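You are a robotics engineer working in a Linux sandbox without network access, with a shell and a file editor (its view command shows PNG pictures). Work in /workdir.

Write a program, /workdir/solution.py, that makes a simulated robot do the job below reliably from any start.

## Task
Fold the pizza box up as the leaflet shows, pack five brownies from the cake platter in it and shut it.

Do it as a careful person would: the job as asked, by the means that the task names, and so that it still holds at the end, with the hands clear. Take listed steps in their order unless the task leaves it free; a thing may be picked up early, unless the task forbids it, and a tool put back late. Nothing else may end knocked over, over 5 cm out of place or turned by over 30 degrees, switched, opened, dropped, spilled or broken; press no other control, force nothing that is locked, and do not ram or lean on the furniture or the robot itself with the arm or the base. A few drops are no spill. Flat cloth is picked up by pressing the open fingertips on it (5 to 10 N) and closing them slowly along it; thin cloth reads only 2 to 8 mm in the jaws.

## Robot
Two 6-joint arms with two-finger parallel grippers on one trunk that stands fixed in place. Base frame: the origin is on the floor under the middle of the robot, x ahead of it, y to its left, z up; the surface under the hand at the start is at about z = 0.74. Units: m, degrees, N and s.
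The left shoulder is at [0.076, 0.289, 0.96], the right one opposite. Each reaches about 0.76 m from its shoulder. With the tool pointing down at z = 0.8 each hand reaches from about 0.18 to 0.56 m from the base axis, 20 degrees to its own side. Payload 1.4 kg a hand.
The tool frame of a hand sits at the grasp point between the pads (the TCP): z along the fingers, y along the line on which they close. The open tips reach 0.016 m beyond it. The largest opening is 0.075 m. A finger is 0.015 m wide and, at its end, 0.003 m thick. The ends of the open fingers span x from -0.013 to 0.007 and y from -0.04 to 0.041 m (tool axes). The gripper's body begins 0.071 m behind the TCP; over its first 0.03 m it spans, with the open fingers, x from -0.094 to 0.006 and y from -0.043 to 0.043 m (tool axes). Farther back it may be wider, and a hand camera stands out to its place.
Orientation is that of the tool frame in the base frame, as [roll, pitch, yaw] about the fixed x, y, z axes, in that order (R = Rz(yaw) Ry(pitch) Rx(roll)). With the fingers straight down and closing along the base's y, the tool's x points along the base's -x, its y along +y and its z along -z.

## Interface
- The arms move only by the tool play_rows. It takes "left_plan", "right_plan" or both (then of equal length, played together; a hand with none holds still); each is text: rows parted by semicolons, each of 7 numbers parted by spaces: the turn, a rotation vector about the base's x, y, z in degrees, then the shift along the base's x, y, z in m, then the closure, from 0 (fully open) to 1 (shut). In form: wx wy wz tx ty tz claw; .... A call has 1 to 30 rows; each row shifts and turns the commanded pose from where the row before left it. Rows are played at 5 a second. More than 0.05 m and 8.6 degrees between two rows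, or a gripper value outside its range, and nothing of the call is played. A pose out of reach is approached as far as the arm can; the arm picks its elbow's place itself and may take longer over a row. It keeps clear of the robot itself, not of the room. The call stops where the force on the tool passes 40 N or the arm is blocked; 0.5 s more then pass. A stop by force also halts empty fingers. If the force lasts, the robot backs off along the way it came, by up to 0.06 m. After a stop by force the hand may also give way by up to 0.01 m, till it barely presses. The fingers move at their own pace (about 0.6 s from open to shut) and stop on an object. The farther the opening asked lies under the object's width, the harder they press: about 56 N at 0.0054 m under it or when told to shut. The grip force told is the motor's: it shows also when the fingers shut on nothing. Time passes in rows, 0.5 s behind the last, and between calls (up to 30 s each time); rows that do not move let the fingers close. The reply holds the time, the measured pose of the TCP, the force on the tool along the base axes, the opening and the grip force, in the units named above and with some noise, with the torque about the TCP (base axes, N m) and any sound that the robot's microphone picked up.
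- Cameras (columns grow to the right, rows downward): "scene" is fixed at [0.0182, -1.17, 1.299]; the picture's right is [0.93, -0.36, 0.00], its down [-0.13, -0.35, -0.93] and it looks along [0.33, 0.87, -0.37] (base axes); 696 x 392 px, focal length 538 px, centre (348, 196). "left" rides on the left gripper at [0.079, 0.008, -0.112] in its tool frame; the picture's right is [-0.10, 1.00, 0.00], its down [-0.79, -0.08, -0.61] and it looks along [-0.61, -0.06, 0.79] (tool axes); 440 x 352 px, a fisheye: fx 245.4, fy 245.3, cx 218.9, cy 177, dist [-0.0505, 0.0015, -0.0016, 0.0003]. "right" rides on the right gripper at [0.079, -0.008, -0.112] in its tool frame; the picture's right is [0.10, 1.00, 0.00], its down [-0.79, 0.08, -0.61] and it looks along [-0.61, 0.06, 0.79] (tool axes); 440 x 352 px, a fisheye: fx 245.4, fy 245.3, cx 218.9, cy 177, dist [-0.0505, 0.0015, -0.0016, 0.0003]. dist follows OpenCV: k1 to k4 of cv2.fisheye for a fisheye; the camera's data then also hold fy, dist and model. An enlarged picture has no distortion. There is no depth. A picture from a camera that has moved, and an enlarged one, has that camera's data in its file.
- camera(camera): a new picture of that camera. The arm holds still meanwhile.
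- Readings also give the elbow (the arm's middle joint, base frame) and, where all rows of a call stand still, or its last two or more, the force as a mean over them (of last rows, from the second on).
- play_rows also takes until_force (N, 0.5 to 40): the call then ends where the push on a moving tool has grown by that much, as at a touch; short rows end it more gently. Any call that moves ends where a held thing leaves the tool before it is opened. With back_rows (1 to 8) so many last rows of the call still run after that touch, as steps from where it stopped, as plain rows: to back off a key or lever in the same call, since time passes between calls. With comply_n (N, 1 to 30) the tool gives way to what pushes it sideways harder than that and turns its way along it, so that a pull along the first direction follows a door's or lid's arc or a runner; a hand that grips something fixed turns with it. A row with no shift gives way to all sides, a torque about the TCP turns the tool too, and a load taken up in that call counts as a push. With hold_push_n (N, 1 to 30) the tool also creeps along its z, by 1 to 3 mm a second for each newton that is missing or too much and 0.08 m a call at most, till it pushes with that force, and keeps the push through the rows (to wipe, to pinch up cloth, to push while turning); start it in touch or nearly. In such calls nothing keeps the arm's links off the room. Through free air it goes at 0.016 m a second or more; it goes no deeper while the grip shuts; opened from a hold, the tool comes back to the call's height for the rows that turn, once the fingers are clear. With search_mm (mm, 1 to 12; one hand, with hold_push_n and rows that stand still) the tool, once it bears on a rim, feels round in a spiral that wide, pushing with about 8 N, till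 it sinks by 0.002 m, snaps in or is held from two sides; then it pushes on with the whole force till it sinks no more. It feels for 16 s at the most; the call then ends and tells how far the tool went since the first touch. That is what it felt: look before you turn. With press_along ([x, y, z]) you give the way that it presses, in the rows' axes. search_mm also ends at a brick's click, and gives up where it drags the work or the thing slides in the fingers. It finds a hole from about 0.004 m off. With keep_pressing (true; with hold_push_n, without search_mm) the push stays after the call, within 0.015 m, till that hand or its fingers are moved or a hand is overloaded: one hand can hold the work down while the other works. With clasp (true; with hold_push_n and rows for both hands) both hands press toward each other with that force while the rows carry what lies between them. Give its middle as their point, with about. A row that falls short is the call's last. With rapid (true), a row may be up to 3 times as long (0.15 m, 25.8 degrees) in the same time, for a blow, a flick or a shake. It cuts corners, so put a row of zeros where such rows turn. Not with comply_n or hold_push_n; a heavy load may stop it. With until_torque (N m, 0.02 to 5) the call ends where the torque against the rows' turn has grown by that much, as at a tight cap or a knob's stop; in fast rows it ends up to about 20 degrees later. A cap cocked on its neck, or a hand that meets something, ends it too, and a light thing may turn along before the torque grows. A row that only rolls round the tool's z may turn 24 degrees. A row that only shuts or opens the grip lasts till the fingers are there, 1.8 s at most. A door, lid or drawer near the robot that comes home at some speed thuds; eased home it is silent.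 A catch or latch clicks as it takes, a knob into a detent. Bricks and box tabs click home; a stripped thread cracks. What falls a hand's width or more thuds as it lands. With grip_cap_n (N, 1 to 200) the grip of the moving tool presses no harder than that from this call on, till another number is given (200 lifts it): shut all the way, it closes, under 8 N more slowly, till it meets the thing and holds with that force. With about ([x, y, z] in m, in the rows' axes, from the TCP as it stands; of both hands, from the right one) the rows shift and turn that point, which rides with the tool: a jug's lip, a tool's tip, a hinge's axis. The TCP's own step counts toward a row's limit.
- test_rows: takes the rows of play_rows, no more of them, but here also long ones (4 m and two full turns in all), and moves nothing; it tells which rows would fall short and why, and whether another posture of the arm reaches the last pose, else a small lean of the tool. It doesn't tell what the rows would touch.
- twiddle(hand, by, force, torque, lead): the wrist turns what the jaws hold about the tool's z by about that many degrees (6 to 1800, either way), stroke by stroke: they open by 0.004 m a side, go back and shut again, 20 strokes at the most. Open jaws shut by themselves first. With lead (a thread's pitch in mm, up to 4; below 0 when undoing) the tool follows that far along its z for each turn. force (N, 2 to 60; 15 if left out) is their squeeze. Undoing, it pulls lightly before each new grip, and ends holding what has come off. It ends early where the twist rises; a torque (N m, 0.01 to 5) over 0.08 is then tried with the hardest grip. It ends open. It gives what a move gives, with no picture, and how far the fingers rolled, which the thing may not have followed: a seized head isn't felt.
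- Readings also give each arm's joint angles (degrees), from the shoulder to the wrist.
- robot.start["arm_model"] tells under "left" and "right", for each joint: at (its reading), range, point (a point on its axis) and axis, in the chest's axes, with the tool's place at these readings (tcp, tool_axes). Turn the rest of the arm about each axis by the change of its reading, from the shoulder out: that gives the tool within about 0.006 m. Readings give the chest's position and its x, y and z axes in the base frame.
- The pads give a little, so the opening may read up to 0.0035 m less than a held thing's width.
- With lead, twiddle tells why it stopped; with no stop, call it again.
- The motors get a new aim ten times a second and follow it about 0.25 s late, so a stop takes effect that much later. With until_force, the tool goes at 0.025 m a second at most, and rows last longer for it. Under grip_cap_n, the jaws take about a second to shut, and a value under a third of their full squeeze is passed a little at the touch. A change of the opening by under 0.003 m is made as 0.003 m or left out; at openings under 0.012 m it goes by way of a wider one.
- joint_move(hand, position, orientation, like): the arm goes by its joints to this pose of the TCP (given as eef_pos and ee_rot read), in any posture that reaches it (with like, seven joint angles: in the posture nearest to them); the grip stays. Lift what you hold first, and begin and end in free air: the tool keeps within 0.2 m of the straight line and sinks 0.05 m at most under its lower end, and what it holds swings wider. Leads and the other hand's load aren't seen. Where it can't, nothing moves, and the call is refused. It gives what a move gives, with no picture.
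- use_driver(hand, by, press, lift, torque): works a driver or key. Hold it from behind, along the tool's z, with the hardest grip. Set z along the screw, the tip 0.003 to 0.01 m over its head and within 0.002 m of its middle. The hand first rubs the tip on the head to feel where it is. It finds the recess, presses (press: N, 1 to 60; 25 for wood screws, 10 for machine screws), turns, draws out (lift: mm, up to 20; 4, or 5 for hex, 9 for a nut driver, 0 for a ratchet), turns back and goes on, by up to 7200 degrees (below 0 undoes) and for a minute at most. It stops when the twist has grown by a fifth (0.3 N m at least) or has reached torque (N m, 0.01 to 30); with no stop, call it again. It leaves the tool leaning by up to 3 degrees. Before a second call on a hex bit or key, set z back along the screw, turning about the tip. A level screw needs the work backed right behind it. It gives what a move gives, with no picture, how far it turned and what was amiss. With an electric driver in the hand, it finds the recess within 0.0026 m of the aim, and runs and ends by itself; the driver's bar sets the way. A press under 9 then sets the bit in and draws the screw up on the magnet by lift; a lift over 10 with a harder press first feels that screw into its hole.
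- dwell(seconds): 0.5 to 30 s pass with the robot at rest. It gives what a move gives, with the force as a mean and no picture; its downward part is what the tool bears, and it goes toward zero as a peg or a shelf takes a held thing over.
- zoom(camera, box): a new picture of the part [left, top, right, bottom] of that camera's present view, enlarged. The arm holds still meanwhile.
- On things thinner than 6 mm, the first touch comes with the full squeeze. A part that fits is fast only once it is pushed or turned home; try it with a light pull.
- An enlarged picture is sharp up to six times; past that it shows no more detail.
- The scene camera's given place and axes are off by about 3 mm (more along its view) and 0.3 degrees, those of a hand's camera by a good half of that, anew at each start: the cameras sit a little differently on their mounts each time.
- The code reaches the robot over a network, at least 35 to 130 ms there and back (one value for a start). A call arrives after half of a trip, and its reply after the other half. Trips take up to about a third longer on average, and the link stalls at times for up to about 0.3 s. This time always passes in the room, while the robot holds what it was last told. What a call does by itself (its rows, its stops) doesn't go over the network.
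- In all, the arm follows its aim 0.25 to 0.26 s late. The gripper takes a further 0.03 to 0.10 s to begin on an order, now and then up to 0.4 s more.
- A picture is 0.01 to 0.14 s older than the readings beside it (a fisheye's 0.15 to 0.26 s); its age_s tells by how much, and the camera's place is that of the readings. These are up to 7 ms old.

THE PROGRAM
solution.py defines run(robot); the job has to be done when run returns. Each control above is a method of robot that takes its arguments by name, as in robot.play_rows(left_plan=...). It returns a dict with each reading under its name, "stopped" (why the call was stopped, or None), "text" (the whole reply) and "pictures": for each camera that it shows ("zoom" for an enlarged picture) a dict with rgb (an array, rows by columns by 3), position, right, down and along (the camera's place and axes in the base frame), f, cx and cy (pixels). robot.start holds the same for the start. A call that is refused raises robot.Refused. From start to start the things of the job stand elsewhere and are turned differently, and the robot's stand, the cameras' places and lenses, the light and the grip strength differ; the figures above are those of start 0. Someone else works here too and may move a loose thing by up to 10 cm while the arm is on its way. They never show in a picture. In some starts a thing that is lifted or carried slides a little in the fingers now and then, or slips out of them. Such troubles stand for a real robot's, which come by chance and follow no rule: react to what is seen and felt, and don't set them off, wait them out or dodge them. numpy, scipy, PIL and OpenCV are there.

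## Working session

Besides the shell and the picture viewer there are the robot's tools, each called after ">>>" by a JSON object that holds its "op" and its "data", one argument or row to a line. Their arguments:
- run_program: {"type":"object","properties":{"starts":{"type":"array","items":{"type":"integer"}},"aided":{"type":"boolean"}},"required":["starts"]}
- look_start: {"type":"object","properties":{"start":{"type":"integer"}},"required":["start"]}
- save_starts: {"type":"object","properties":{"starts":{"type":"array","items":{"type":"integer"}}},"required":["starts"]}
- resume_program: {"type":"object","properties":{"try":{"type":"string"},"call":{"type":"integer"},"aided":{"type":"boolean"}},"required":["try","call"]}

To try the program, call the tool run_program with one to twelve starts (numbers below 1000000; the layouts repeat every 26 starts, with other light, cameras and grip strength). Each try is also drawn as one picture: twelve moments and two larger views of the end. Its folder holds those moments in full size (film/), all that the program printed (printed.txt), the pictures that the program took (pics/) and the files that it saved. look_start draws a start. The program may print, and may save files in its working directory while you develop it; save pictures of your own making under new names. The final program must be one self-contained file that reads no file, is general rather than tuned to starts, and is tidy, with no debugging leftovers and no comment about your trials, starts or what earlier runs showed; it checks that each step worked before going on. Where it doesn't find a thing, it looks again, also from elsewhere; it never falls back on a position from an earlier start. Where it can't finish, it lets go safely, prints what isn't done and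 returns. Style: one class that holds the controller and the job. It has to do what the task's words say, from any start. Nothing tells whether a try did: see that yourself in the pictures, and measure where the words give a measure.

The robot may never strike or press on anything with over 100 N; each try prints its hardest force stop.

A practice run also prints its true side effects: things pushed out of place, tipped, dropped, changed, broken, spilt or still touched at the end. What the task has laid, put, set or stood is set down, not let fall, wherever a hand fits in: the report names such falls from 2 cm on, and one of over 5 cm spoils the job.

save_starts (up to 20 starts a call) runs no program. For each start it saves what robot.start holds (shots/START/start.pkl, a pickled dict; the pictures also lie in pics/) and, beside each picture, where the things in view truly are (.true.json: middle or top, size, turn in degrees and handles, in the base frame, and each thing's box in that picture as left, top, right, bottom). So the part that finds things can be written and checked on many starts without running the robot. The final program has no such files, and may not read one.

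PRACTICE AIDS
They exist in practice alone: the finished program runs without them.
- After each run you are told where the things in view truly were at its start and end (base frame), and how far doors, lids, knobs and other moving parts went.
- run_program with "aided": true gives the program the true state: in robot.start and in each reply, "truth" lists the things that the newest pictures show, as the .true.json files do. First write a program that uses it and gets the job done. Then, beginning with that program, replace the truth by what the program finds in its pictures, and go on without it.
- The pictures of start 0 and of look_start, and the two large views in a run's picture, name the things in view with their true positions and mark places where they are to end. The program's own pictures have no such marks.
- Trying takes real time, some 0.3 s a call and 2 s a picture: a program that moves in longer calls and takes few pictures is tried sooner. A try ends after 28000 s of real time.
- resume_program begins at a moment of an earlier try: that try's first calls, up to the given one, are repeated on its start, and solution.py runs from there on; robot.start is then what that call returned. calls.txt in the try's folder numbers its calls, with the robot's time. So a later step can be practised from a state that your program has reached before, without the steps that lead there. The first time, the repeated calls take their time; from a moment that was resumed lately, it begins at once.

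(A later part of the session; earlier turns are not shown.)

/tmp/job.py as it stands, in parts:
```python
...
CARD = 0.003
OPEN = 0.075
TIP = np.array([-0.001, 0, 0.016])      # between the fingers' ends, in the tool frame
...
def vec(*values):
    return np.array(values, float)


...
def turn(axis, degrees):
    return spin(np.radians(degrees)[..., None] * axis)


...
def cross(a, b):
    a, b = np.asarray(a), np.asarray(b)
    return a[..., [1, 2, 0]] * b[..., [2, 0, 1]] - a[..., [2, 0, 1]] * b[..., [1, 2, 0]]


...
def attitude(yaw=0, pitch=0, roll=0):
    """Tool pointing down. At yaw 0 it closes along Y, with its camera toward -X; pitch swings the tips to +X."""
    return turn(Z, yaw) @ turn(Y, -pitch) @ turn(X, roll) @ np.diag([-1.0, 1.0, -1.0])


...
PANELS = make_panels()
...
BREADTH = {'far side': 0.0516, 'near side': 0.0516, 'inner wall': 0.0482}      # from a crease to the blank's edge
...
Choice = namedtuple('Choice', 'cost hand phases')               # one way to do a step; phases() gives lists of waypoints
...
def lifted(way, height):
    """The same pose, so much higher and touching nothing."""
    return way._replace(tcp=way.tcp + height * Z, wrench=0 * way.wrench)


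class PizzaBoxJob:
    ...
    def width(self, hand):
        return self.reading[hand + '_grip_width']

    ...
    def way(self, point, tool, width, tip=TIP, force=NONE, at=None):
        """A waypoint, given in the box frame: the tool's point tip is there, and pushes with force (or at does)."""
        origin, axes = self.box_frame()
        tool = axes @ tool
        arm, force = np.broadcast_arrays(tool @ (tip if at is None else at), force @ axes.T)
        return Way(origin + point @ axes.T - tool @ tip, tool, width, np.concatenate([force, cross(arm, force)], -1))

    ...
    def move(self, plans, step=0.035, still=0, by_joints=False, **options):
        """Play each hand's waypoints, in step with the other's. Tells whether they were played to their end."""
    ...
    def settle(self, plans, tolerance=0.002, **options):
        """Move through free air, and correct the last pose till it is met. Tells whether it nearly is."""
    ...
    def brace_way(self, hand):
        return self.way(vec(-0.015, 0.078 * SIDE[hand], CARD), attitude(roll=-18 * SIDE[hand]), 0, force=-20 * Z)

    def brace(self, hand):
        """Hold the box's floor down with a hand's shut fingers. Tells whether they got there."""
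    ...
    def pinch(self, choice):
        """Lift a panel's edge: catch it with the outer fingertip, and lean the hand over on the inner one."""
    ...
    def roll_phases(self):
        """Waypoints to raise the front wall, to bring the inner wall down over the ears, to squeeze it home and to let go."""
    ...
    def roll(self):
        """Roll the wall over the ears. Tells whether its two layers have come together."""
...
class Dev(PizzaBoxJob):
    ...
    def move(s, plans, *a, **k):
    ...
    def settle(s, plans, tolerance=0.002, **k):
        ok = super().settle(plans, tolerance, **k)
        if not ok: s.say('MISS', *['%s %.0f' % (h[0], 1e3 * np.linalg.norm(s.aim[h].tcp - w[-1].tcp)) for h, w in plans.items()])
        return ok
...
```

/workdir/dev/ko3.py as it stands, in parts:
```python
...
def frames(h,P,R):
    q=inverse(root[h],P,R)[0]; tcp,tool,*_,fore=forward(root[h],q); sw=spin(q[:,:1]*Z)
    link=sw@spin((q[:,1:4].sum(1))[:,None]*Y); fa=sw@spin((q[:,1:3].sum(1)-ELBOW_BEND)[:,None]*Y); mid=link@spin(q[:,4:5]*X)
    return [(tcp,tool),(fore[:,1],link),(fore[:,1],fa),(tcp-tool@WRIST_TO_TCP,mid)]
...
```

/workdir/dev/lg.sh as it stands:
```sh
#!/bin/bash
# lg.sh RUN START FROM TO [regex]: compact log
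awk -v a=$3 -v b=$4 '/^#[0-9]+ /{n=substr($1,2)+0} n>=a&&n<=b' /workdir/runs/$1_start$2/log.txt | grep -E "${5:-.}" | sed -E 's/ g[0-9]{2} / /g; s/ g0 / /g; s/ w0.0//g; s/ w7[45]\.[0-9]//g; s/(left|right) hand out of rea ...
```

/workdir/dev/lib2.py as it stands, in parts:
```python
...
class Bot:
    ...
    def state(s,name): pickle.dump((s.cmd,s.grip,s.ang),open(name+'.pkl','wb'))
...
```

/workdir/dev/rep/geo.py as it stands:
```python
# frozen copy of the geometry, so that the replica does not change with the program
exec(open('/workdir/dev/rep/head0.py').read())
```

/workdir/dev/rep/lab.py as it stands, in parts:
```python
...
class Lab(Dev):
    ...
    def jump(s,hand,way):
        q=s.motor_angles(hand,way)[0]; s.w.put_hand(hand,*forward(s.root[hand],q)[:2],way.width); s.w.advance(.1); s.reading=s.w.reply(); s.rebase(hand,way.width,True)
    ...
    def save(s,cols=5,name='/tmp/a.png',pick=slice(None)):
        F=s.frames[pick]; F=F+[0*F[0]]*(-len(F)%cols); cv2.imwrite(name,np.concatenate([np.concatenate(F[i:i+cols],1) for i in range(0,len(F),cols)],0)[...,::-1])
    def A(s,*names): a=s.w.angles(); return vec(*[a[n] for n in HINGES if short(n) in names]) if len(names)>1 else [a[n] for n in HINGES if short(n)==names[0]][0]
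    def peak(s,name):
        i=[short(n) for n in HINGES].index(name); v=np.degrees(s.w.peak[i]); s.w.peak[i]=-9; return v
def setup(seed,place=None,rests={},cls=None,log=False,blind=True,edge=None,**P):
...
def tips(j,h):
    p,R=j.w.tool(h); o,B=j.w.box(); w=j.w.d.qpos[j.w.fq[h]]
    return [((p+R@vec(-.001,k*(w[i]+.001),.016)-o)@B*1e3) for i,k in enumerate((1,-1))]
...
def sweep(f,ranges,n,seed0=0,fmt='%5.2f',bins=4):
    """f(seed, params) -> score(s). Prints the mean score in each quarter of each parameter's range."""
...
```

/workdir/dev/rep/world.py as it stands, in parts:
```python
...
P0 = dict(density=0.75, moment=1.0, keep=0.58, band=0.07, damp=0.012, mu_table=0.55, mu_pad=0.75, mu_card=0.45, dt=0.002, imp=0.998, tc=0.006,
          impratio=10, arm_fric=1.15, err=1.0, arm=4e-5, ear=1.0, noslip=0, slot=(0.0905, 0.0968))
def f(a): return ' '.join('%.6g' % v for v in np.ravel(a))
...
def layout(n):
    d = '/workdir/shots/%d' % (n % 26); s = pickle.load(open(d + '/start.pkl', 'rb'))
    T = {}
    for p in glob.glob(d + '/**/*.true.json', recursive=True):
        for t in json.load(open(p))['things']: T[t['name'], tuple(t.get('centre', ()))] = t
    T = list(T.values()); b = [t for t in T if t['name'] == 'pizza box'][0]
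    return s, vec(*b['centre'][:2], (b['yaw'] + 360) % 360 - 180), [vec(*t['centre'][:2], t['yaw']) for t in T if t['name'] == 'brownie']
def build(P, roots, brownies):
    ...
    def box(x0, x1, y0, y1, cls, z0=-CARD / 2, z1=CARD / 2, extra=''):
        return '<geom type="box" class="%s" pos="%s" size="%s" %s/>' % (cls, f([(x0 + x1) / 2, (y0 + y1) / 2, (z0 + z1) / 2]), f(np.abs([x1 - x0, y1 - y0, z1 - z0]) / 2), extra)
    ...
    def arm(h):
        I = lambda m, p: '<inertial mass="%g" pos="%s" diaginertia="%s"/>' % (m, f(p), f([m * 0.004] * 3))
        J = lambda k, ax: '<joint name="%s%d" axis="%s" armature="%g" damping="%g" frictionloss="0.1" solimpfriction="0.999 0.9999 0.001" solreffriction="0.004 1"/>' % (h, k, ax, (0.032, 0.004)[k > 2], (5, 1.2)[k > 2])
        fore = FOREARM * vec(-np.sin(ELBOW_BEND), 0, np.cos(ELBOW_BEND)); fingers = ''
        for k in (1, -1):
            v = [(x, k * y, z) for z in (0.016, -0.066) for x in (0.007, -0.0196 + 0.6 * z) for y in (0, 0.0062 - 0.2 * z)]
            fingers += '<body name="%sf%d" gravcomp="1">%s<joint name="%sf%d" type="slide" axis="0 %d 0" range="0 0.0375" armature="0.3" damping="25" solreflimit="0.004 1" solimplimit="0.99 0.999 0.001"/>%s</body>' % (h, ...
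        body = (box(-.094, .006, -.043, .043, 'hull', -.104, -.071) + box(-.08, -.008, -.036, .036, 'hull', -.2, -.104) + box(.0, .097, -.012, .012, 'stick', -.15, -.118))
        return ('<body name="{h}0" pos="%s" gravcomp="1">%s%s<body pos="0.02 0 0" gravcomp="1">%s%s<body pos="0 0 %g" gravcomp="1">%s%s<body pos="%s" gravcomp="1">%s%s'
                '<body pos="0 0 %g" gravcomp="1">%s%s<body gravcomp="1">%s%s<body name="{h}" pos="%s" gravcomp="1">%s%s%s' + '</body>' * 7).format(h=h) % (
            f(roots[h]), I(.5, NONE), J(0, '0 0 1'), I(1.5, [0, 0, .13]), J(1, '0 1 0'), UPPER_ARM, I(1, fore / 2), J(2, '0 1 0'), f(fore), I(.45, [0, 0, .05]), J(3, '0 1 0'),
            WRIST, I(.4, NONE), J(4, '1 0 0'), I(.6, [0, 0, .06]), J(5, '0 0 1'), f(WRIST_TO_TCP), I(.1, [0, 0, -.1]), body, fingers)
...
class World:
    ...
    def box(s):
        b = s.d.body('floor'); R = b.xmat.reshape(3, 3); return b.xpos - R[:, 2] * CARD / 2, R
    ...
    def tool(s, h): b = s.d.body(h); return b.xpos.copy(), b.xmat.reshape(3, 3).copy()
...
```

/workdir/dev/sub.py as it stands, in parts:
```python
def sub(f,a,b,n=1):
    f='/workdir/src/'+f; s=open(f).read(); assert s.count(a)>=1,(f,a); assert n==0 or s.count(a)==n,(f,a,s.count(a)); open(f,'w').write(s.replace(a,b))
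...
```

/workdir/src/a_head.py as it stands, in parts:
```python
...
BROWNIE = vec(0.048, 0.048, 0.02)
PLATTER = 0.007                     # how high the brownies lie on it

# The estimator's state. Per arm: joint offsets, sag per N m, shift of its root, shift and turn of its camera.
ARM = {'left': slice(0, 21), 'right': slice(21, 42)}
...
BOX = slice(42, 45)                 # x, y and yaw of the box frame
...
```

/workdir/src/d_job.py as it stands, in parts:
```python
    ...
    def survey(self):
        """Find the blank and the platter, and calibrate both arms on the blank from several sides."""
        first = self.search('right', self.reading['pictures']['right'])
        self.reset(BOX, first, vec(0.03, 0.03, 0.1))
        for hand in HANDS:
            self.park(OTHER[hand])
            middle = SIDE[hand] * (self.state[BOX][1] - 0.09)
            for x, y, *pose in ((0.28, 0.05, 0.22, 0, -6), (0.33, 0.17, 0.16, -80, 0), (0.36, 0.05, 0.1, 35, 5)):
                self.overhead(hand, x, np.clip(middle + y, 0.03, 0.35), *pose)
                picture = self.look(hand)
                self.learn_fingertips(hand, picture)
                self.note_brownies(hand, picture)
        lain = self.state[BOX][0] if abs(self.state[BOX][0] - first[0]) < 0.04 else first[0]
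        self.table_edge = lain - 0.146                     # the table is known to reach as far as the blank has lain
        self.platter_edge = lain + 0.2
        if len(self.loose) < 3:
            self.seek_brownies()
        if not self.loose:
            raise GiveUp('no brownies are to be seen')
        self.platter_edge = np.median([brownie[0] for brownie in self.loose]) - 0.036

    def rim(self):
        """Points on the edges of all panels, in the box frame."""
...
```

```bash
cd /workdir; python3 - <<'E'
s=open('dev/rep/world.py').read()
a="""            v = [(x, k * y, z) for z in (0.016, -0.066) for x in (0.007, -0.0196 + 0.6 * z) for y in (0, 0.0062 - 0.2 * z)]
"""
b="""            c = P['cham']; v = [(x, k * y, z) for z in (0.016 - c, -0.066) for x in (0.007, -0.0196 + 0.6 * z) for y in (0, 0.0062 - 0.2 * z)]
            if c: v += [(x, k * y, 0.016) for x in (0.007 - 2.5 * c, -0.01 + 2.5 * c) for y in (0.6 * c, 0.003 - 0.6 * c)]
"""
assert a in s; s=s.replace(a,b).replace("noslip=0, slot","noslip=0, cham=0.0, slot"); open('dev/rep/world.py','w').write(s)
E
cat > /tmp/p1.py <<'E'
exec(open('/workdir/dev/rep/lab.py').read())
def old(j,hand,hinge,along,tool,cap=13):
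    panel=PANELS[hinge]; origin,out,radius=panel.hinge+along*np.abs(cross(panel.outward,Z))+CARD/2*Z,panel.outward,BREADTH[hinge]
    inset, outer = 0.0705 - radius, np.sign(tool[:, 1] @ out)
    def at(lean, width, press=0, shared=0, up=0.0, squeeze=0):
        inner_tip, outer_tip = (vec(-0.001, side * (width / 2 + 0.001), TIP[2]) for side in (-outer, outer))
        return j.way(origin - inset * out + (CARD / 2 + up) * Z, turn(cross(out, Z), lean) @ tool, width - squeeze, inner_tip, -press * (Z + 0.15 * (lean > 0) * out), inner_tip + shared * (outer_tip - inner_tip))
    j.settle({hand:[at(-2.3, OPEN, up=0.012)]},.0025); j.move({hand:[at(-2.3, OPEN, up=up) for up in (0.008, 0.004, 0)] + [at(-2.3, OPEN, press, 0.3) for press in (4, 9, 14, 20)]})
    j.move({hand:[at(-2.3, OPEN, 20, 0.3, squeeze=0.0165)] * 4},grip_cap_n=cap); w=j.width(hand)
    j.move({hand:[at(lean, 0.069, 20 - lean / 5, squeeze=0.02) for lean in np.linspace(0, 34, 7)[1:]]},step=.05,grip_cap_n=cap)
    j.settle({hand:[at(34, 0.072, 7), at(34, OPEN, 4), at(34, OPEN, up=0.005), at(15, OPEN, up=0.03), at(0, OPEN, up=0.085)]},.03,grip_cap_n=200); return w
def f(seed,k):
    out=[]
    for mode in (0,1):
        j=setup(seed,(0.37,0,0),{},edge=.6,**{a:k[a] for a in ('cham','imp','impratio','mu_pad','moment','tc')}); hand='left'; tool=attitude(-90); side='far side'
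        c=Choice(0,hand,partial(j.pinch_phases,side,0.035,tool)); j.jump(hand,c.phases()[0][0])
        if mode: j.pinch(c)
        else: w=old(j,hand,side,.035,tool); out.append(w*1e3)
        out+=[j.peak('fS')]
    return out
if __name__=='__main__':
    sweep(f,dict(cham=[0,.0005,.001,.0015],imp=[.95,.99,.998],impratio=[1,3,10,30],mu_pad=(.5,.9),moment=(.9,1.6),tc=[.006,.012]),200,fmt='%4.0f')
E
sed -n '8,20p' dev/rep/world.py | cut -c1-300; grep -n "def hinges" -A10 dev/rep/world.py | cut -c1-330; timeout 580 python3 /tmp/p1.py
```

```text
def f(a): return ' '.join('%.6g' % v for v in np.ravel(a))
def prism(o, z0=-CARD / 2, z1=CARD / 2): return np.r_[np.c_[o[:, :2], [z0] * len(o)], np.c_[o[:, :2], [z1] * len(o)]]
def rect(x0, x1, y0, y1): return np.array([(x0, y0), (x1, y0), (x1, y1), (x0, y1)])
def layout(n):
    d = '/workdir/shots/%d' % (n % 26); s = pickle.load(open(d + '/start.pkl', 'rb'))
    T = {}
    for p in glob.glob(d + '/**/*.true.json', recursive=True):
        for t in json.load(open(p))['things']: T[t['name'], tuple(t.get('centre', ()))] = t
    T = list(T.values()); b = [t for t in T if t['name'] == 'pizza box'][0]
    return s, vec(*b['centre'][:2], (b['yaw'] + 360) % 360 - 180), [vec(*t['centre'][:2], t['yaw']) for t in T if t['name'] == 'brownie']
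def build(P, roots, brownies):
    meshes = []
    def mesh(v, cls, name='', mass=None):
123:    def hinges(s):
124-        th, k = s.d.qpos[s.hq], s.P['keep']; e0 = np.radians(15); e = e0 + np.abs(s.rest) * (1 - k) / k
125-        over = th - s.rest; ex = np.sign(over) * np.maximum(np.abs(over) - e, 0)
126-        s.rest += ex * np.where(ex * s.rest >= 0, k, 1); e = e0 + np.abs(s.rest) * (1 - k) / k; s.peak = np.maximum(s.peak, th)
127-        M = s.M * (0.72 + 0.2 * (np.abs(s.rest) + e) / 1.57)
128-        s.m.jnt_stiffness[s.hj] = M / e; s.m.qpos_spring[s.hq] = s.rest; s.m.dof_frictionloss[s.hv] = s.P['band'] * M
129-    def advance(s, T):
130-        m, d = s.m, s.d; n = round(0.02 / s.P['dt'])
131-        for _ in range(round(T / 0.02)):
132-            while s.queue and s.queue[0][0] <= s.t + 1e-6:
133-                _, h, q, w = s.queue.pop(0)
n 200 of 200 mean   61   12   34 231s
cham     [0,0.0005,0.001,0.0015]   61   61   61   61 |   12   11   12   13 |   35   36   31   32
imp      [0.95,0.99,0.998]    59   62   62 |   12   12   12 |   26   37   39
impratio [1,3,10,30]          60   62   61   63 |    9   13   14   12 |   23   31   36   43
mu_pad   (0.5,0.9)            59   61   62   63 |   13   11   12   13 |   28   33   35   39
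moment   (0.9,1.6)            61   61   61   62 |   12   12   11   12 |   34   35   34   32
tc       [0.006,0.012]        62   60 |   13   11 |   36   31
```

```bash
cd /workdir; cat > /tmp/p2.py <<'E'
exec(open('/tmp/p1.py').read().split('def f(seed')[0])
for seed,mode in ((1,0),(2,0),(1,1)):
    j=setup(seed,(0.37,0,0),{},edge=.6); hand='left'; tool=attitude(-90); side='far side'
    c=Choice(0,hand,partial(j.pinch_phases,side,0.035,tool)); j.jump(hand,c.phases()[0][0]); nx=[0]
    def hook(w):
        if w.t>nx[0]:
            nx[0]=w.t+.3; t=tips(j,hand); C=con(j)
            if C: print('%.1f fS%.0f'%(w.t,j.A('fS')),*['%.1f,%.1f'%(a[0],a[2]) for a in t],C)
    j.w.hook=hook
    print('mode',mode); j.pinch(c) if mode else old(j,hand,side,.035,tool)
E
python3 /tmp/p2.py | awk 'NR%1==0' | cut -c1-110 | head -90
```

```text
mode 0
4.6 fS-0 152.9,0.1 76.0,4.0 Lf1/table:4
4.9 fS-0 152.9,0.1 76.1,3.9 Lf1/table:12
5.2 fS-0 152.8,0.1 76.2,3.8 Lf1/table:24
5.5 fS-0 152.8,0.1 76.2,3.8 Lf1/table:24
5.8 fS0 152.7,0.2 80.3,3.0 floor/Lf-1:25
6.2 fS0 149.1,0.1 82.6,3.0 floor/Lf-1:24 fS/Lf1:16
6.5 fS0 149.1,0.1 82.6,3.0 floor/Lf-1:26 fS/Lf1:16
6.8 fS0 149.1,0.2 82.7,3.0 floor/Lf-1:26 fS/Lf1:16
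7.1 fS0 149.1,0.2 82.8,3.0 floor/Lf-1:26 fS/Lf1:16
7.4 fS7 148.7,6.3 92.3,3.1 floor/Lf-1:11
7.8 fS15 147.1,15.2 97.2,3.5 floor/Lf-1:16 fS/Lf1:7
8.1 fS23 144.4,23.1 97.1,3.8 floor/Lf-1:13 fS/Lf1:5
8.7 fS6 137.6,31.8 95.2,4.1 floor/Lf-1:13
9.0 fS6 146.4,39.2 95.1,4.1 floor/Lf-1:11
9.4 fS5 148.8,41.5 95.0,4.1 floor/Lf-1:2
mode 0
3.6 fS-0 156.0,0.1 79.2,3.3 Lf1/table:7
3.9 fS-0 156.0,0.1 79.3,3.3 Lf1/table:16
4.2 fS-0 156.0,0.1 79.3,3.2 Lf1/table:19
4.6 fS-0 156.0,0.1 79.3,3.2 Lf1/table:19
4.9 fS0 149.0,0.2 83.9,3.0 floor/Lf-1:24 fS/Lf1:15
5.2 fS0 149.0,0.2 83.9,3.0 floor/Lf-1:24 fS/Lf1:15
5.5 fS0 149.0,0.2 84.0,3.0 floor/Lf-1:24 fS/Lf1:15
5.8 fS0 149.0,0.2 84.1,3.0 floor/Lf-1:24 fS/Lf1:15
6.2 fS0 149.0,0.2 84.2,3.0 floor/Lf-1:24 fS/Lf1:15
6.5 fS7 148.7,7.4 97.4,3.2 floor/Lf-1:7 fS/Lf1:8 fS/Lf-1:9
6.8 fS17 146.9,16.4 97.3,3.5 floor/Lf-1:14 fS/Lf1:7
7.1 fS9 143.1,23.8 96.7,3.8 floor/Lf-1:12
7.4 fS5 138.3,30.8 95.4,4.1 floor/Lf-1:11
7.8 fS5 137.6,32.0 95.4,4.1 floor/Lf-1:12
8.1 fS5 146.4,39.6 95.4,4.1 floor/Lf-1:11
8.4 fS5 150.5,43.6 94.8,4.1 floor/Lf-1:1
8.7 fS5 155.7,48.7 93.0,4.2 floor/Lf-1:2
mode 1
3.6 fS0 155.4,2.9 78.4,3.0 floor/Lf-1:10
3.9 fS0 155.4,2.9 78.4,3.0 floor/Lf-1:18
4.2 fS0 155.4,2.9 78.4,3.0 floor/Lf-1:23
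4.6 fS0 155.4,2.9 78.4,3.0 floor/Lf-1:24
4.9 fS0 155.4,2.9 78.4,3.0 floor/Lf-1:25
5.2 fS0 155.5,2.0 78.5,3.0 floor/Lf-1:25
5.5 fS0 155.4,0.1 78.4,3.0 floor/Lf-1:23
5.8 fS0 155.4,0.1 78.4,3.0 Lf1/table:14 floor/Lf-1:9
6.2 fS0 155.4,0.1 78.5,3.0 Lf1/table:13 floor/Lf-1:10
6.5 fS0 149.1,0.2 80.6,3.0 floor/Lf-1:25 fS/Lf1:8
6.8 fS0 149.1,0.3 80.6,3.0 floor/Lf-1:25 fS/Lf1:8
7.1 fS0 149.1,0.3 80.7,3.0 floor/Lf-1:25 fS/Lf1:8
7.4 fS0 149.1,0.3 80.7,3.0 floor/Lf-1:25 fS/Lf1:5
7.8 fS3 149.0,3.2 80.5,3.0 floor/Lf-1:20 fS/Lf1:9
8.1 fS15 147.6,14.0 80.4,3.4 floor/Lf-1:19 fS/Lf1:9
8.4 fS24 144.9,22.0 80.4,3.6 floor/Lf-1:15 fS/Lf1:9
8.7 fS33 141.2,29.2 80.3,3.8 floor/Lf-1:13 fS/Lf1:9
9.0 fS42 136.2,35.9 80.3,4.0 floor/Lf-1:10 fS/Lf1:9
9.4 fS49 131.9,40.3 80.3,4.2 floor/Lf-1:9 fS/Lf1:9
9.7 fS25 137.5,34.7 93.2,4.2 floor/Lf-1:11
10.0 fS22 143.7,40.1 93.2,4.1 floor/Lf-1:13
10.3 fS21 151.5,45.9 93.0,4.2 floor/Lf-1:4
```

```bash
cd /workdir; W=150 dev/lg.sh 057 0 14 32; echo; W=150 dev/lg.sh 057 25 24 47 | cut -c1-120; grep -h "passed its" runs/057_start*/log.txt | cut -c1-140 | head
```

```text
#14 survey SEE r ok 0.96 145 est 433,-43,3.1 
MARK stage1 #14 
EDGES table 0.287 platter 0.579 loose [[ 617.7 109.5 0. 9. ]
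 [ 614.9 -206.3 6. 8.7]
 [ 615.2 -129.5 0. 8.6]
 [ 613.5 28. 0. 9. ]
 [ 614.8 -49. 0. 8.9]]
PLAN arrange s-26 - r near side -0.07 [90. 0. 0.]
 WHY spare=3@8 table=-12@3 all=-26@0 j4=-1@11 j6=-26@0
 WHY spare=-35@9 table=-12@3 all=-35@9 j4=-18@11
 WHY spare=6@8 table=-14@3 all=-23@0 j4=4@11 j6=-23@0
PLAN make_way s-37 [433. -43. 3.] r near side -0.07 [90. 0. 0.]
PLAN make_way s12 - r [0. 0. 0.] [0. 0. 0.]
#15 make_way |r -4,-1,103 F-2,-1,0 
#16 make_way SEE r ok 0.94 168 est 434,-42,3.4 
#17 drag |r 2,1,31 F0,0,0 
#18 drag |r 2,-2,4 F2,1,12 
#19 drag |r -1,-2,4 F2,-0,8 
#20 drag |r 3,-1,119 F-1,0,-0 
#21 make_way SEE r ok 0.93 158 est 435,-43,3.1 
PLAN arrange s-18 - r near side -0.07 [90. 0. 0.]
 WHY spare=3@8 table=-10@3 all=-26@0 j4=-2@11 j6=-26@0
 WHY spare=-37@9 table=-10@3 all=-37@9 j4=-18@11
 WHY spare=5@8 table=-11@3 all=-23@0 j4=4@11 j6=-23@0
PLAN make_way s-29 [435. -43. 3.] r near side -0.07 [90. 0. 0.]
PLAN make_way s12 - r [0. 0. 0.] [0. 0. 0.]
#22 make_way |r -1,0,106 F-0,0,1 
#23 make_way SEE r ok 0.94 170 est 435,-42,3.3 
#24 drag |r 0,1,22 F0,0,1 
#25 drag |r -1,-2,5 F1,1,14 
#26 drag |r -1,-3,4 F0,2,12 
#27 drag |r -4,-5,107 F-0,-0,-1 
#28 make_way SEE r ok 0.94 161 est 435,-43,3.2 
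PLAN arrange s-18 - r near side -0.07 [90. 0. 0.]
 WHY spare=3@8 table=-10@3 all=-26@0 j4=-2@11 j6=-26@0
 WHY spare=-36@9 table=-10@3 all=-36@9 j4=-18@11
 WHY spare=5@8 table=-11@3 all=-23@0 j4=4@11 j6=-23@0
PLAN make_way s-29 [435. -43. 3.] r near side -0.07 [90. 0. 0.]
PLAN make_way s12 - r [0. 0. 0.] [0. 0. 0.]
#29 make_way |r -1,0,105 F1,1,1 
#30 make_way SEE r ok 0.96 171 est 435,-42,3.3 
#31 drag |r 1,-2,23 F1,-1,0 
#32 drag |r 1,0,4 F-0,1,14 

#24 make_way |r -2,1,103 F-2,1,-0 
#25 make_way SEE r ok 0.92 166 est 447,-187,10.8 nS~-3(0)±2
#26 drag |r 1,1,25 F-0,-0,0 
#27 drag |r -0,-0,3 F-1,-0,12 
#28 drag B440,-124,10.0 |r 20,96,3 F-2,-5,10 
#29 drag |r 19,96,108 F1,-0,-1 
#30 make_way SEE r ok 0.85 137 anew est 446,-119,10.2 nS~-3(0)±2
PLAN arrange s-11 - r near side -0.07 [90. 0. 0.]
 WHY spare=-28@9 table=-16@3 all=-38@0 j4=-15@11 j6=-38@0
 WHY spare=-98@9 table=-16@3 all=-98@9 j4=-12@11
 WHY spare=-2@8 table=-22@3 all=-36@0 j4=-9@11 j6=-36@0
PLAN make_way s-20 [448. -50. 10.] r near side -0.07 [90. 0. 0.]
PLAN make_way s12 - r [0. 0. 0.] [0. 0. 0.]
#31 make_way |r 1,1,100 F2,1,-0 
#32 make_way SEE r ok 0.91 159 est 447,-121,10.1 nS~-3(0)±2
#33 drag |r 0,2,25 F-1,-0,1 
#34 drag |r 0,-0,3 F1,1,11 
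#35 drag B442,-72,10.0 |r 15,74,4 F-2,-5,11 
#36 drag |r 16,72,113 F-1,-0,-1 
#37 make_way SEE r ok 0.90 146 est 449,-66,9.7 nS~-4(0)±2
PLAN arrange s-4 - r near side -0.07 [90. 0. 0.]
 WHY spare=-1@8 table=-13@3 all=-33@0 j4=-7@11 j6=-33@0
 WHY spare=-63@9 table=-13@3 all=-63@9 j4=-14@11
 WHY spare=2@8 table=-19@3 all=-30@0 j4=2@11 j6=-30@0
#38 arrange |r -116,-69,86 F2,1,0 
#39 arrange SEE r ok 0.90 155 est 451,-68,10.2 nS~-3(0)±1
#40 pinch |r -120,-71,11 F-1,-1,1 
#41 pinch |r -119,-71,12 F0,-0,-0 
#42 pinch |r -115,-69,15 F-1,0,0 
#43 pinch |r -121,-73,3 F-0,0,27 
#44 pinch |r -120,-71,3 F5,0,25 
#45 pinch B439,-72,10.0 |r -121,-73,0 w66.0 g6 F-1,1,26 
#46 pinch |r -108,-71,20 w51.3 F-4,0,21 
#47 pinch |r -116,-69,88 F2,0,0 
#46 t83 pinch:984  |r -118,-69,3 w74.6 g0 F-0,-0,0 ol passed its limit at 40 N (the readings are from after the stop); the commanded pose is
#39 t70 pinch:984  |r 117,2,3 w74.5 g0 F1,1,1 ol passed its limit at 40 N (the readings are from after the stop); the commanded pose is now 
#40 t70 pinch:984  |r 116,-33,4 w74.9 g0 F-1,0,-0 ol passed its limit at 40 N (the readings are from after the stop); the commanded pose is 
#71 t131 pinch:984  |r 116,-33,4 w74.9 g0 F-0,-0,1 ol passed its limit at 40 N (the readings are from after the stop); the commanded pose is
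#82 t152 pinch:984  |r 118,-69,4 w74.9 g0 F0,-0,0 ol passed its limit at 40 N (the readings are from after the stop); the commanded pose is 
#67 t130 pinch:984  |r 113,-1,2 w74.9 g0 F1,0,-0 ol passed its limit at 40 N (the readings are from after the stop); the commanded pose is n
```

```bash
cd /workdir; ls runs/057_start0/pics | head -12; python3 - <<'E'
import cv2,glob,numpy as np
F=[]
for s in (0,4,13):
    fs=sorted(glob.glob('/workdir/runs/057_start%d/pics/*.png'%s)); fs=[f for f in fs if 'scene' not in f]
    F.append(np.concatenate([cv2.imread(f) for f in fs[2:5]],1))
cv2.imwrite('/tmp/a.png',cv2.resize(np.concatenate(F,0),None,fx=.7,fy=.7,interpolation=cv2.INTER_AREA))
E
python3 - <<'E'
import sys; sys.path[:0]=['/workdir/dev/rep']
import world,numpy as np
for n in range(26):
    s,p,b=world.layout(n); bx=np.median([x[0] for x in b]); print(n,'%.0f'%((p[0]-.148-(bx-.386))*1e3),end=' | ')
E
```

```text
000_left.json
000_left.png
000_right.json
000_right.png
000_scene.json
000_scene.png
003_left.json
003_left.png
006_left.json
006_left.png
008_left.json
008_left.png
0 51 | 1 -2 | 2 27 | 3 2 | 4 47 | 5 49 | 6 3 | 7 19 | 8 10 | 9 30 | 10 22 | 11 15 | 12 50 | 13 -1 | 14 15 | 15 18 | 16 -7 | 17 14 | 18 34 | 19 0 | 20 -1 | 21 22 | 22 43 | 23 25 | 24 19 | 25 13 | 
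```

View /tmp/a.png

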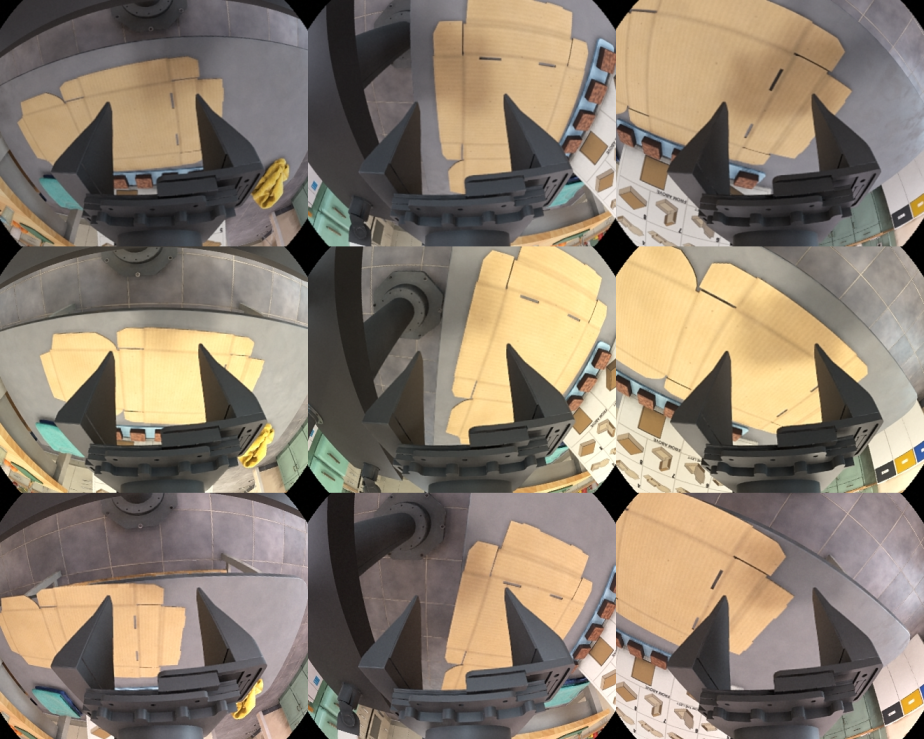

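```bash
cd /workdir; cat src/f_wall.py; cat /tmp/w1.py; cat src/i_shut.py | sed -n '50,91p'
```

```text
    # ------------------------------------------------------------ the front wall

    def wall_way(self, finger, y, z, lean, width, push=0, lift=0, squeeze=0, x=-16):
        """The tip of the outer (1) or inner (-1) finger is at y, z across the front wall. Lengths are in mm."""
        return self.way(vec(x, y, z) / 1000, turn(X, -lean) @ attitude(), (width - squeeze) / 1000,
                        TIP + finger * width / 2000 * Y, vec(0, -push, lift))

    def wall_choices(self):
        return [Choice(0, 'left', lambda: self.pinch_phases('inner wall', -0.022, attitude()) + self.hook_phases() + self.roll_phases())]

    def lift_inner_wall(self):
        """Pinch the inner wall till its edge stays off the table, so that a finger can get under it."""
        for _ in range(5):
            if self.angle('wall top') + self.angle('inner wall') < 13:
                self.expect('wall top', 2, 2)
                self.pinch(self.arrange([Choice(0, 'left', partial(self.pinch_phases, 'inner wall', -0.022, attitude()))]))

    def hook_phases(self):
        """Waypoints to get under the inner wall, to draw it over till the wall's top is creased, and to let go."""
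        at = partial(self.wall_way, -1, x=-8)
        return [[at(222, 60, 40, 0), at(220, 10, 40, 0)],
                [at(218, 3, 40, 0), at(218, 3, 40, 0, 0, -2), at(217, 3, 40, 0, 0, -2), at(214, 3, 40, 0, 1, -1), at(201, 5, 40, 0, 2.5),
                 at(197, 30, 20, 0, 2.5), at(186, 54, -5, 0, 2, -0.5), at(161, 75, -20, 0, 1.6, -1), at(132, 82, -24, 0, 1.3, -1)],
                [at(112, 78, -24, 0, 1.2, -1.3), at(101, 74, -15, 0, 1.2, -1.8), at(94, 68, 5, 30, 1.1, -2.2), at(93, 66, 10, 34, 1.1, -2.2)],
                [at(104, 82, 10, 30), at(135, 105, 10, 30), at(160, 125, 10, 30)]]

    def roll_phases(self):
        """Waypoints to raise the front wall, to bring the inner wall down over the ears, to squeeze it home and to let go."""
        outer, inner = partial(self.wall_way, 1), partial(self.wall_way, -1)
        return [[outer(215, 85, 48, 75), outer(190, 30, 48, 75), outer(168, 12, 48, 75)],
                [outer(141, 14, 48, 75, 0.5, 0.5), outer(134, 27, 48, 75, 1.5, 1.8), outer(121, 37, 52, 75, 3, 1.5),
                 outer(110, 43, 58, 75, 3.5, 0.5)],
                [outer(110, 43, 58, 53, 3.3), inner(74, 80, 48, 54, 2.5, -1), inner(65, 60, 27, 56, 0, -5)],
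                [inner(63, 50, 20, 52, -0.5, -10), inner(63, 48, 20, 52, -0.5, -16), inner(63, 46, 20, 52, -0.5, -22)],
                [inner(66, 38, 12, 42, -1.5, -5), inner(78, 24, 3, 28, 0, -3), inner(88, 20, 0, 16, 0, -2)],
                [inner(93, 19, 0, 10, 0, -2, 10)],
                [inner(85, 18, 0, 27), inner(85, 100, 0, 27)]]

    def lock_phases(self, across=-0.016):
        """Waypoints to come over the top of the rolled wall, to press it down, and to come away."""
        def at(z, press=0):
            return self.way(vec(across, 0.096, z), attitude(-90), 0, force=-press * Z)

        return [[at(0.1), at(0.07)], [at(0.06), at(0.055, 3), at(0.054, 10), at(0.054, 18), at(0.054, 27)], [at(0.056, 5), at(0.07), at(0.12)]]

    def face_wall(self, phases):
        """Have the right hand hold the box's floor down, and the left one stand ready at the front wall."""
        return self.arrange([Choice(0, 'left', phases)], braced=True).phases()

    def hook(self):
        above, rise, over, away = self.face_wall(lambda: self.hook_phases() + self.roll_phases())[:4]
        if self.settle({'left': above}, 0.002) and self.move({'left': rise}, step=0.012):
            self.move({'left': over}, step=0.012, still=2)
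        self.settle({'left': away}, 0.03, step=0.02)
        self.disturb(0.003, 1)
        for hinge, guess in (('front wall', (22, 14)), ('wall top', (45, 18)), ('inner wall', (2, 3))):
            self.expect(hinge, *guess)
        self.look('left')

    def roll(self):
        """Roll the wall over the ears. Tells whether its two layers have come together."""
        above, rise, over, press, down, home, away = self.face_wall(self.roll_phases)
        if self.settle({'left': above}, 0.003) and self.move({'left': rise + over}, step=0.008, still=1):
            for way in press + press[-1:] * 3:
                if self.in_box('left', TIP - self.width('left') / 2 * Y)[0][2] > 0.042:
                    self.move({'left': [way]}, step=0.008, still=6)
            for way in down:
                self.move({'left': [way]}, step=0.008, still=3)
            for _ in range(3):
                self.move({'left': home}, still=12, grip_cap_n=200)
                if self.holds_wall():
                    break
        rolled = self.holds_wall()
        self.settle({'left': away}, 0.03)
        self.disturb(0.003, 1)
        for hinge, angle in (('front wall', 90), ('wall top', 72), ('inner wall', 107)):
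            self.expect(hinge, *((angle, 3) if rolled else (48, 14)))
        return rolled

    def holds_wall(self):
        return 0.0065 < self.width('left') < 0.0102

    def lock(self):
        """Press the wall's top down till both tabs have clicked into their slots."""
        self.let_go()
        for across in (-0.016, 0.05, -0.05):
            above, down, away = self.arrange([Choice(0, 'left', partial(self.lock_phases, across))]).phases()
            if self.settle({'left': above[1:]}, 0.002):
                self.move({'left': down[:3]}, step=0.008, still=6)
                self.move({'left': down[3:]}, step=0.012, still=10)
            self.settle({'left': away}, 0.03)
            for hinge in ('wall top', 'inner wall'):
                self.expect(hinge, 90, 3)
            if self.clicks >= 2:
                return True
        return False

    def fold_front_wall(self):
        self.clicks = 0
        for attempt in range(6):
            if attempt and self.angle('wall top') < 30:
                self.lift_inner_wall()
            if self.angle('wall top') < 30:
                self.hook()
            if self.angle('wall top') >= 30 and self.roll():
                for hinge in SIDES + EARS[2:]:
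                    self.expect(hinge, 89, 2)
                if self.lock():
                    return
        raise GiveUp('the front wall does not lock')
exec(open('/workdir/dev/rep/lab.py').read())
def f(seed,K):
    r=np.random.default_rng(seed); u=lambda d:r.uniform(-d,d)
    j=setup(seed,(.37+u(.015),u(.03),u(3)),dict(fS=K['S']+u(4),nS=K['S']+u(4),fFE=K['E']+u(4),nFE=K['E']+u(4),fBE=88,nBE=88,FW=K['FW'],WT=K['WT'],IW=K['IW']),edge=.58,mu_card=K['mu'],**vary(seed))
    j.jump('right',lifted(j.brace_way('right'),.02)); j.jump('left',j.roll_phases()[0][0]); j.brace('right'); j.peak('fFE'); j.peak('nFE'); t=j.w.t
    ok=j.roll()
    return ok, j.A('FW')>85 and j.A('WT')+j.A('IW')>165, max(j.peak('fFE'),j.peak('nFE')), j.A('WT'), j.w.t-t
sweep(f,dict(S=(68,86),E=(45,95),FW=(15,30),WT=(38,50),IW=(5,30),mu=(.35,.6)),240,fmt='%4.1f')
marg(lambda k,s,i:k['E']<70,fmt='%4.1f')
        return [way for phase in self.shut_phases(across, pitch) for way in (phase[0], phase[-1])]

    def shut(self):
        self.lower_lid()
        self.park('right')
        for hinge in ('back wall', 'far wing', 'near wing', 'flap'):
            self.expect(hinge, 90, 3)
        self.inspect({'lid': (80, 14)})
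        if self.angle('back wall') + self.angle('lid') < 171:
            raise GiveUp('the lid does not stay shut')

    # ------------------------------------------------------------ the whole job

    def retire(self):
        """Let go of the box and take both hands out of the way."""
        self.move({'right': [self.aim['right']._replace(width=OPEN, wrench=np.zeros(6))]} if self.holding else
                  {hand: [self.aim[hand]] for hand in HANDS}, still=1, grip_cap_n=200)
        if self.holding:
            self.settle({'right': [lifted(self.aim['right'], 0.05)]}, 0.03)
            self.park('right')
            self.reset(TILT, 0, 0)
            self.leave_box()
        self.let_go()
        for hand in HANDS:
            self.park(hand)

    def steps(self):
        return [('find the blank and the brownies', self.survey), ('fold the sides up', self.fold_sides),
                ('lift the edge of the inner wall', self.lift_inner_wall), ('fold the ears in', self.fold_ears),
                ('roll the front wall over the ears', self.fold_front_wall),
                ('crease the back wall, the wings and the flap', self.fold_lid), ('pack five brownies', self.pack),
                ('shut the lid', self.shut)]

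    def run(self):
        steps = self.steps()
        try:
            while steps:
                steps[0][1]()
                del steps[0]
        except (GiveUp, self.robot.Refused) as trouble:
            print('Stopped: %s. Not done: %s.' % (trouble, '; '.join(name for name, _ in steps)))
        self.retire()
```

```bash
cd /workdir; exec 2>&1; python3 - <<'E'
exec(open('/tmp/sub.py').read())
sub('d_job.py','''        lain = self.state[BOX][0] if abs(self.state[BOX][0] - first[0]) < 0.04 else first[0]
        self.table_edge = lain - 0.146                     # the table is known to reach as far as the blank has lain
        self.platter_edge = lain + 0.2
''','')
sub('d_job.py','''        self.platter_edge = np.median([brownie[0] for brownie in self.loose]) - 0.036
''','''        self.platter_edge = np.median([brownie[0] for brownie in self.loose]) - 0.036
        self.table_edge = self.platter_edge - WORK_DEPTH
''')
sub('a_head.py','''PLATTER = 0.007                     # how high the brownies lie on it
''','''PLATTER = 0.007                     # how high the brownies lie on it
WORK_DEPTH = 0.35                   # of the free strip of table in front of the platter
''')
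E
grep -n "platter_edge\|table_edge" src/b_see.py src/h_pack.py src/g_lid.py src/i_shut.py | cut -c1-170; grep -n "def view" -A8 dev/rep/world.py | cut -c1-260; grep -n "HM\|s.M =" dev/rep/world.py | cut -c1-400; sed -n '21,38p' dev/rep/world.py | cut -c1-420
```

```text
src/b_see.py:30:        self.table_edge = self.platter_edge = None
src/h_pack.py:51:            turns = (0,) if spot[0] > self.platter_edge else (0, 90, -90)
src/h_pack.py:143:            for x, pitch in ((min(self.platter_edge - 0.17, 0.48), 35), (0.33, 0)):
src/h_pack.py:160:            held = self.pick(vec(x, y, TABLE + (PLATTER if x > self.platter_edge else 0.002)), yaw)
src/g_lid.py:182:        x = np.clip(0.355, self.table_edge + 0.04, self.platter_edge - 0.14)
src/g_lid.py:198:        self.present(max(0.29, self.platter_edge - 0.274), 0.12, 0, 0)
252:    def view(s, az=0, el=20, at=(0, 0.1, 0.04), half=0.12, size=(220, 300)):
253-        """Far view of the box; az=0 looks along +X from the robot's side."""
254-        o, R = s.box(); R = turn(Z, s.place()[2]); fw = R @ vec(cos(az) * cos(el), sin(az) * cos(el), -sin(el)); rt = np.cross(fw, Z); rt /= np.linalg.norm(rt); dn = np.cross(fw, rt)
255-        v, u = np.indices(size); k = half / (size[1] / 2) / 1.5; rays = (fw + ((u - size[1] / 2) * k)[..., None] * rt + ((v - size[0] / 2) * k)[..., None] * dn).reshape(-1, 3)
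256-        keep = s.m.geom_rgba.copy()
257-        for i, n in enumerate(NAMES): s.m.geom_rgba[s.m.geom_bodyid == s.m.body(n).id, :3] = cv2.cvtColor(np.uint8([[[(i * 47) % 180, 110, 240]]]), cv2.COLOR_HSV2RGB)[0, 0] / 255
258-        s.m.geom_rgba[s.m.geom_contype == 4, :3] = .3
259-        im = s.render(o + R @ vec(*at) - 1.5 * fw, rays / np.linalg.norm(rays, axis=1)[:, None], size); s.m.geom_rgba[:] = keep; return im
81:        s.M = np.array([(LENGTH.get(h) or LENGTH[h.split()[-1]]) * (P['ear'] if 'ear' in h.split() else 1) for h in HINGES]) * P['moment']; s.rest = np.zeros(len(HINGES)); s.peak = np.zeros(len(HINGES))
        meshes.append('<mesh name="m%d" vertex="%s"/>' % (len(meshes), f(v)))
        return '<geom type="mesh" mesh="m%d" class="%s" %s %s/>' % (len(meshes) - 1, cls, 'name="%s"' % name if name else '', '' if mass is None else 'mass="%g"' % mass)
    def box(x0, x1, y0, y1, cls, z0=-CARD / 2, z1=CARD / 2, extra=''):
        return '<geom type="box" class="%s" pos="%s" size="%s" %s/>' % (cls, f([(x0 + x1) / 2, (y0 + y1) / 2, (z0 + z1) / 2]), f(np.abs([x1 - x0, y1 - y0, z1 - z0]) / 2), extra)
    def panel(name):
        p = PANELS[name]; o = p.outline[:, :2] - p.hinge[:2]; s0, s1 = P['slot']
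        if name == 'floor':
            g = box(-.0964, .0964, -.1015, s0, 'card') + box(-.0964, .0964, s1, .1015, 'card') + ''.join(box(a, b, s0, s1, 'card') for a, b in ((-.0964, -.074), (-.033, .033), (.074, .0964)))
        elif name == 'inner wall':
            g = box(-.094, .094, 0, .0482, 'card') + ''.join(box(k * .037, k * .07, .0482, .0512, 'card') for k in (1, -1))
        elif len(o) == 4 and name != 'flap': g = box(o[:, 0].min(), o[:, 0].max(), o[:, 1].min(), o[:, 1].max(), 'card')
        else: g = mesh(prism(o), 'card')
        if p.parent is None: head = '<body name="floor" pos="0.4 0 0.7415"><freejoint name="box"/>'
        else:
            L = LENGTH.get(name) or LENGTH[name.split()[-1]]
            head = '<body name="%s" pos="%s"><joint name="%s" axis="%s" damping="%g" armature="%g" range="%s" solreflimit="0.006 1" solimplimit="0.99 0.999 0.01" solimpfriction="0.99 0.999 0.001" frictionloss="0.001" stiffness="0.1"/>' % (
                name, f(p.hinge - PANELS[p.parent].hinge), name, f(np.cross(p.outward, Z)), P['damp'] * L / .2, P['arm'] * (4 if name.split()[-1] in ('ear', 'wing') else 1.5), '-1.5 1.6' if name == 'wall top' else '-2.5 3.05')
        return head + g + ''.join(panel(c) for c in NAMES if PANELS[c].parent == name) + '</body>'
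```

```bash
cd /workdir; cat >> dev/rep/lab.py <<'E'
def section(j,text='',y0=30,y1=200,z1=125,k=1.15):
    """Side view (Y-Z) of the wall, the front ears and the left fingers."""
    w=j.w; o,B=w.box(); im=np.full((int(z1*k)+6,int((y1-y0)*k),3),255,np.uint8); px=lambda P:np.round(np.c_[(P[:,1]*1e3-y0)*k,(z1-P[:,2]*1e3)*k]*8).astype(np.int32)
    def geom(g,c,fill):
        m,d=w.m,w.d; t=m.geom_type[g]
        v=m.mesh_vert[m.mesh_vertadr[m.geom_dataid[g]]:][:m.mesh_vertnum[m.geom_dataid[g]]] if t==7 else m.geom_size[g]*np.array(list(product((-1,1),repeat=3)))
        H=cv2.convexHull(px((v@d.geom_xmat[g].reshape(3,3).T+d.geom_xpos[g]-o)@B))
        cv2.fillPoly(im,[H],c,cv2.LINE_AA,3) if fill else cv2.polylines(im,[H],True,c,1,cv2.LINE_AA,3)
    for name,c,fill in (('floor',(200,170,120),1),('front wall',(200,120,0),1),('wall top',(0,0,0),1),('inner wall',(0,150,0),1),('far front ear',(255,0,0),0),('near front ear',(0,0,255),0),('leftf1',(90,90,90),0),('leftf-1',(90,90,90),0),('rightf1',(190,90,190),0),('rightf-1',(190,90,190),0)):
        for g in np.nonzero(w.m.geom_bodyid==w.m.body(name).id)[0]: geom(g,c,fill)
    a=j.A('FW','WT','IW'); cv2.putText(im,'%.0f %.0f %.0f E%.0f %.0f'%(*a,j.A('fFE'),j.A('nFE')),(2,10),0,.36,(0,0,0),1); cv2.putText(im,'%.1f S%.0f %.0f %s'%(w.t,j.A('fS'),j.A('nS'),text),(2,22),0,.36,(0,0,0),1); im[:,-1]=0; im[-1]=0; j.frames.append(im)
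def cine(j,every,**k):
    j.next=j.w.t
    def hook(w):
        if w.t>=j.next: j.next=w.t+every; section(j,**k)
    j.w.hook=hook
E
cat > /tmp/w2.py <<'E'
exec(open('/workdir/dev/rep/lab.py').read())
seed=int(sys.argv[1])
j=setup(seed,(.37,0,0),dict(fS=78,nS=74,fFE=86,nFE=84,fBE=88,nBE=88,FW=22,WT=44,IW=10),edge=.58)
j.jump('right',lifted(j.brace_way('right'),.02)); j.jump('left',j.roll_phases()[0][0]); j.brace('right'); cine(j,.75); t=j.w.t
print(j.roll(), len(j.frames)); j.save(6,pick=slice(4,34))
E
python3 /tmp/w2.py 3
```

```text
False 34
```

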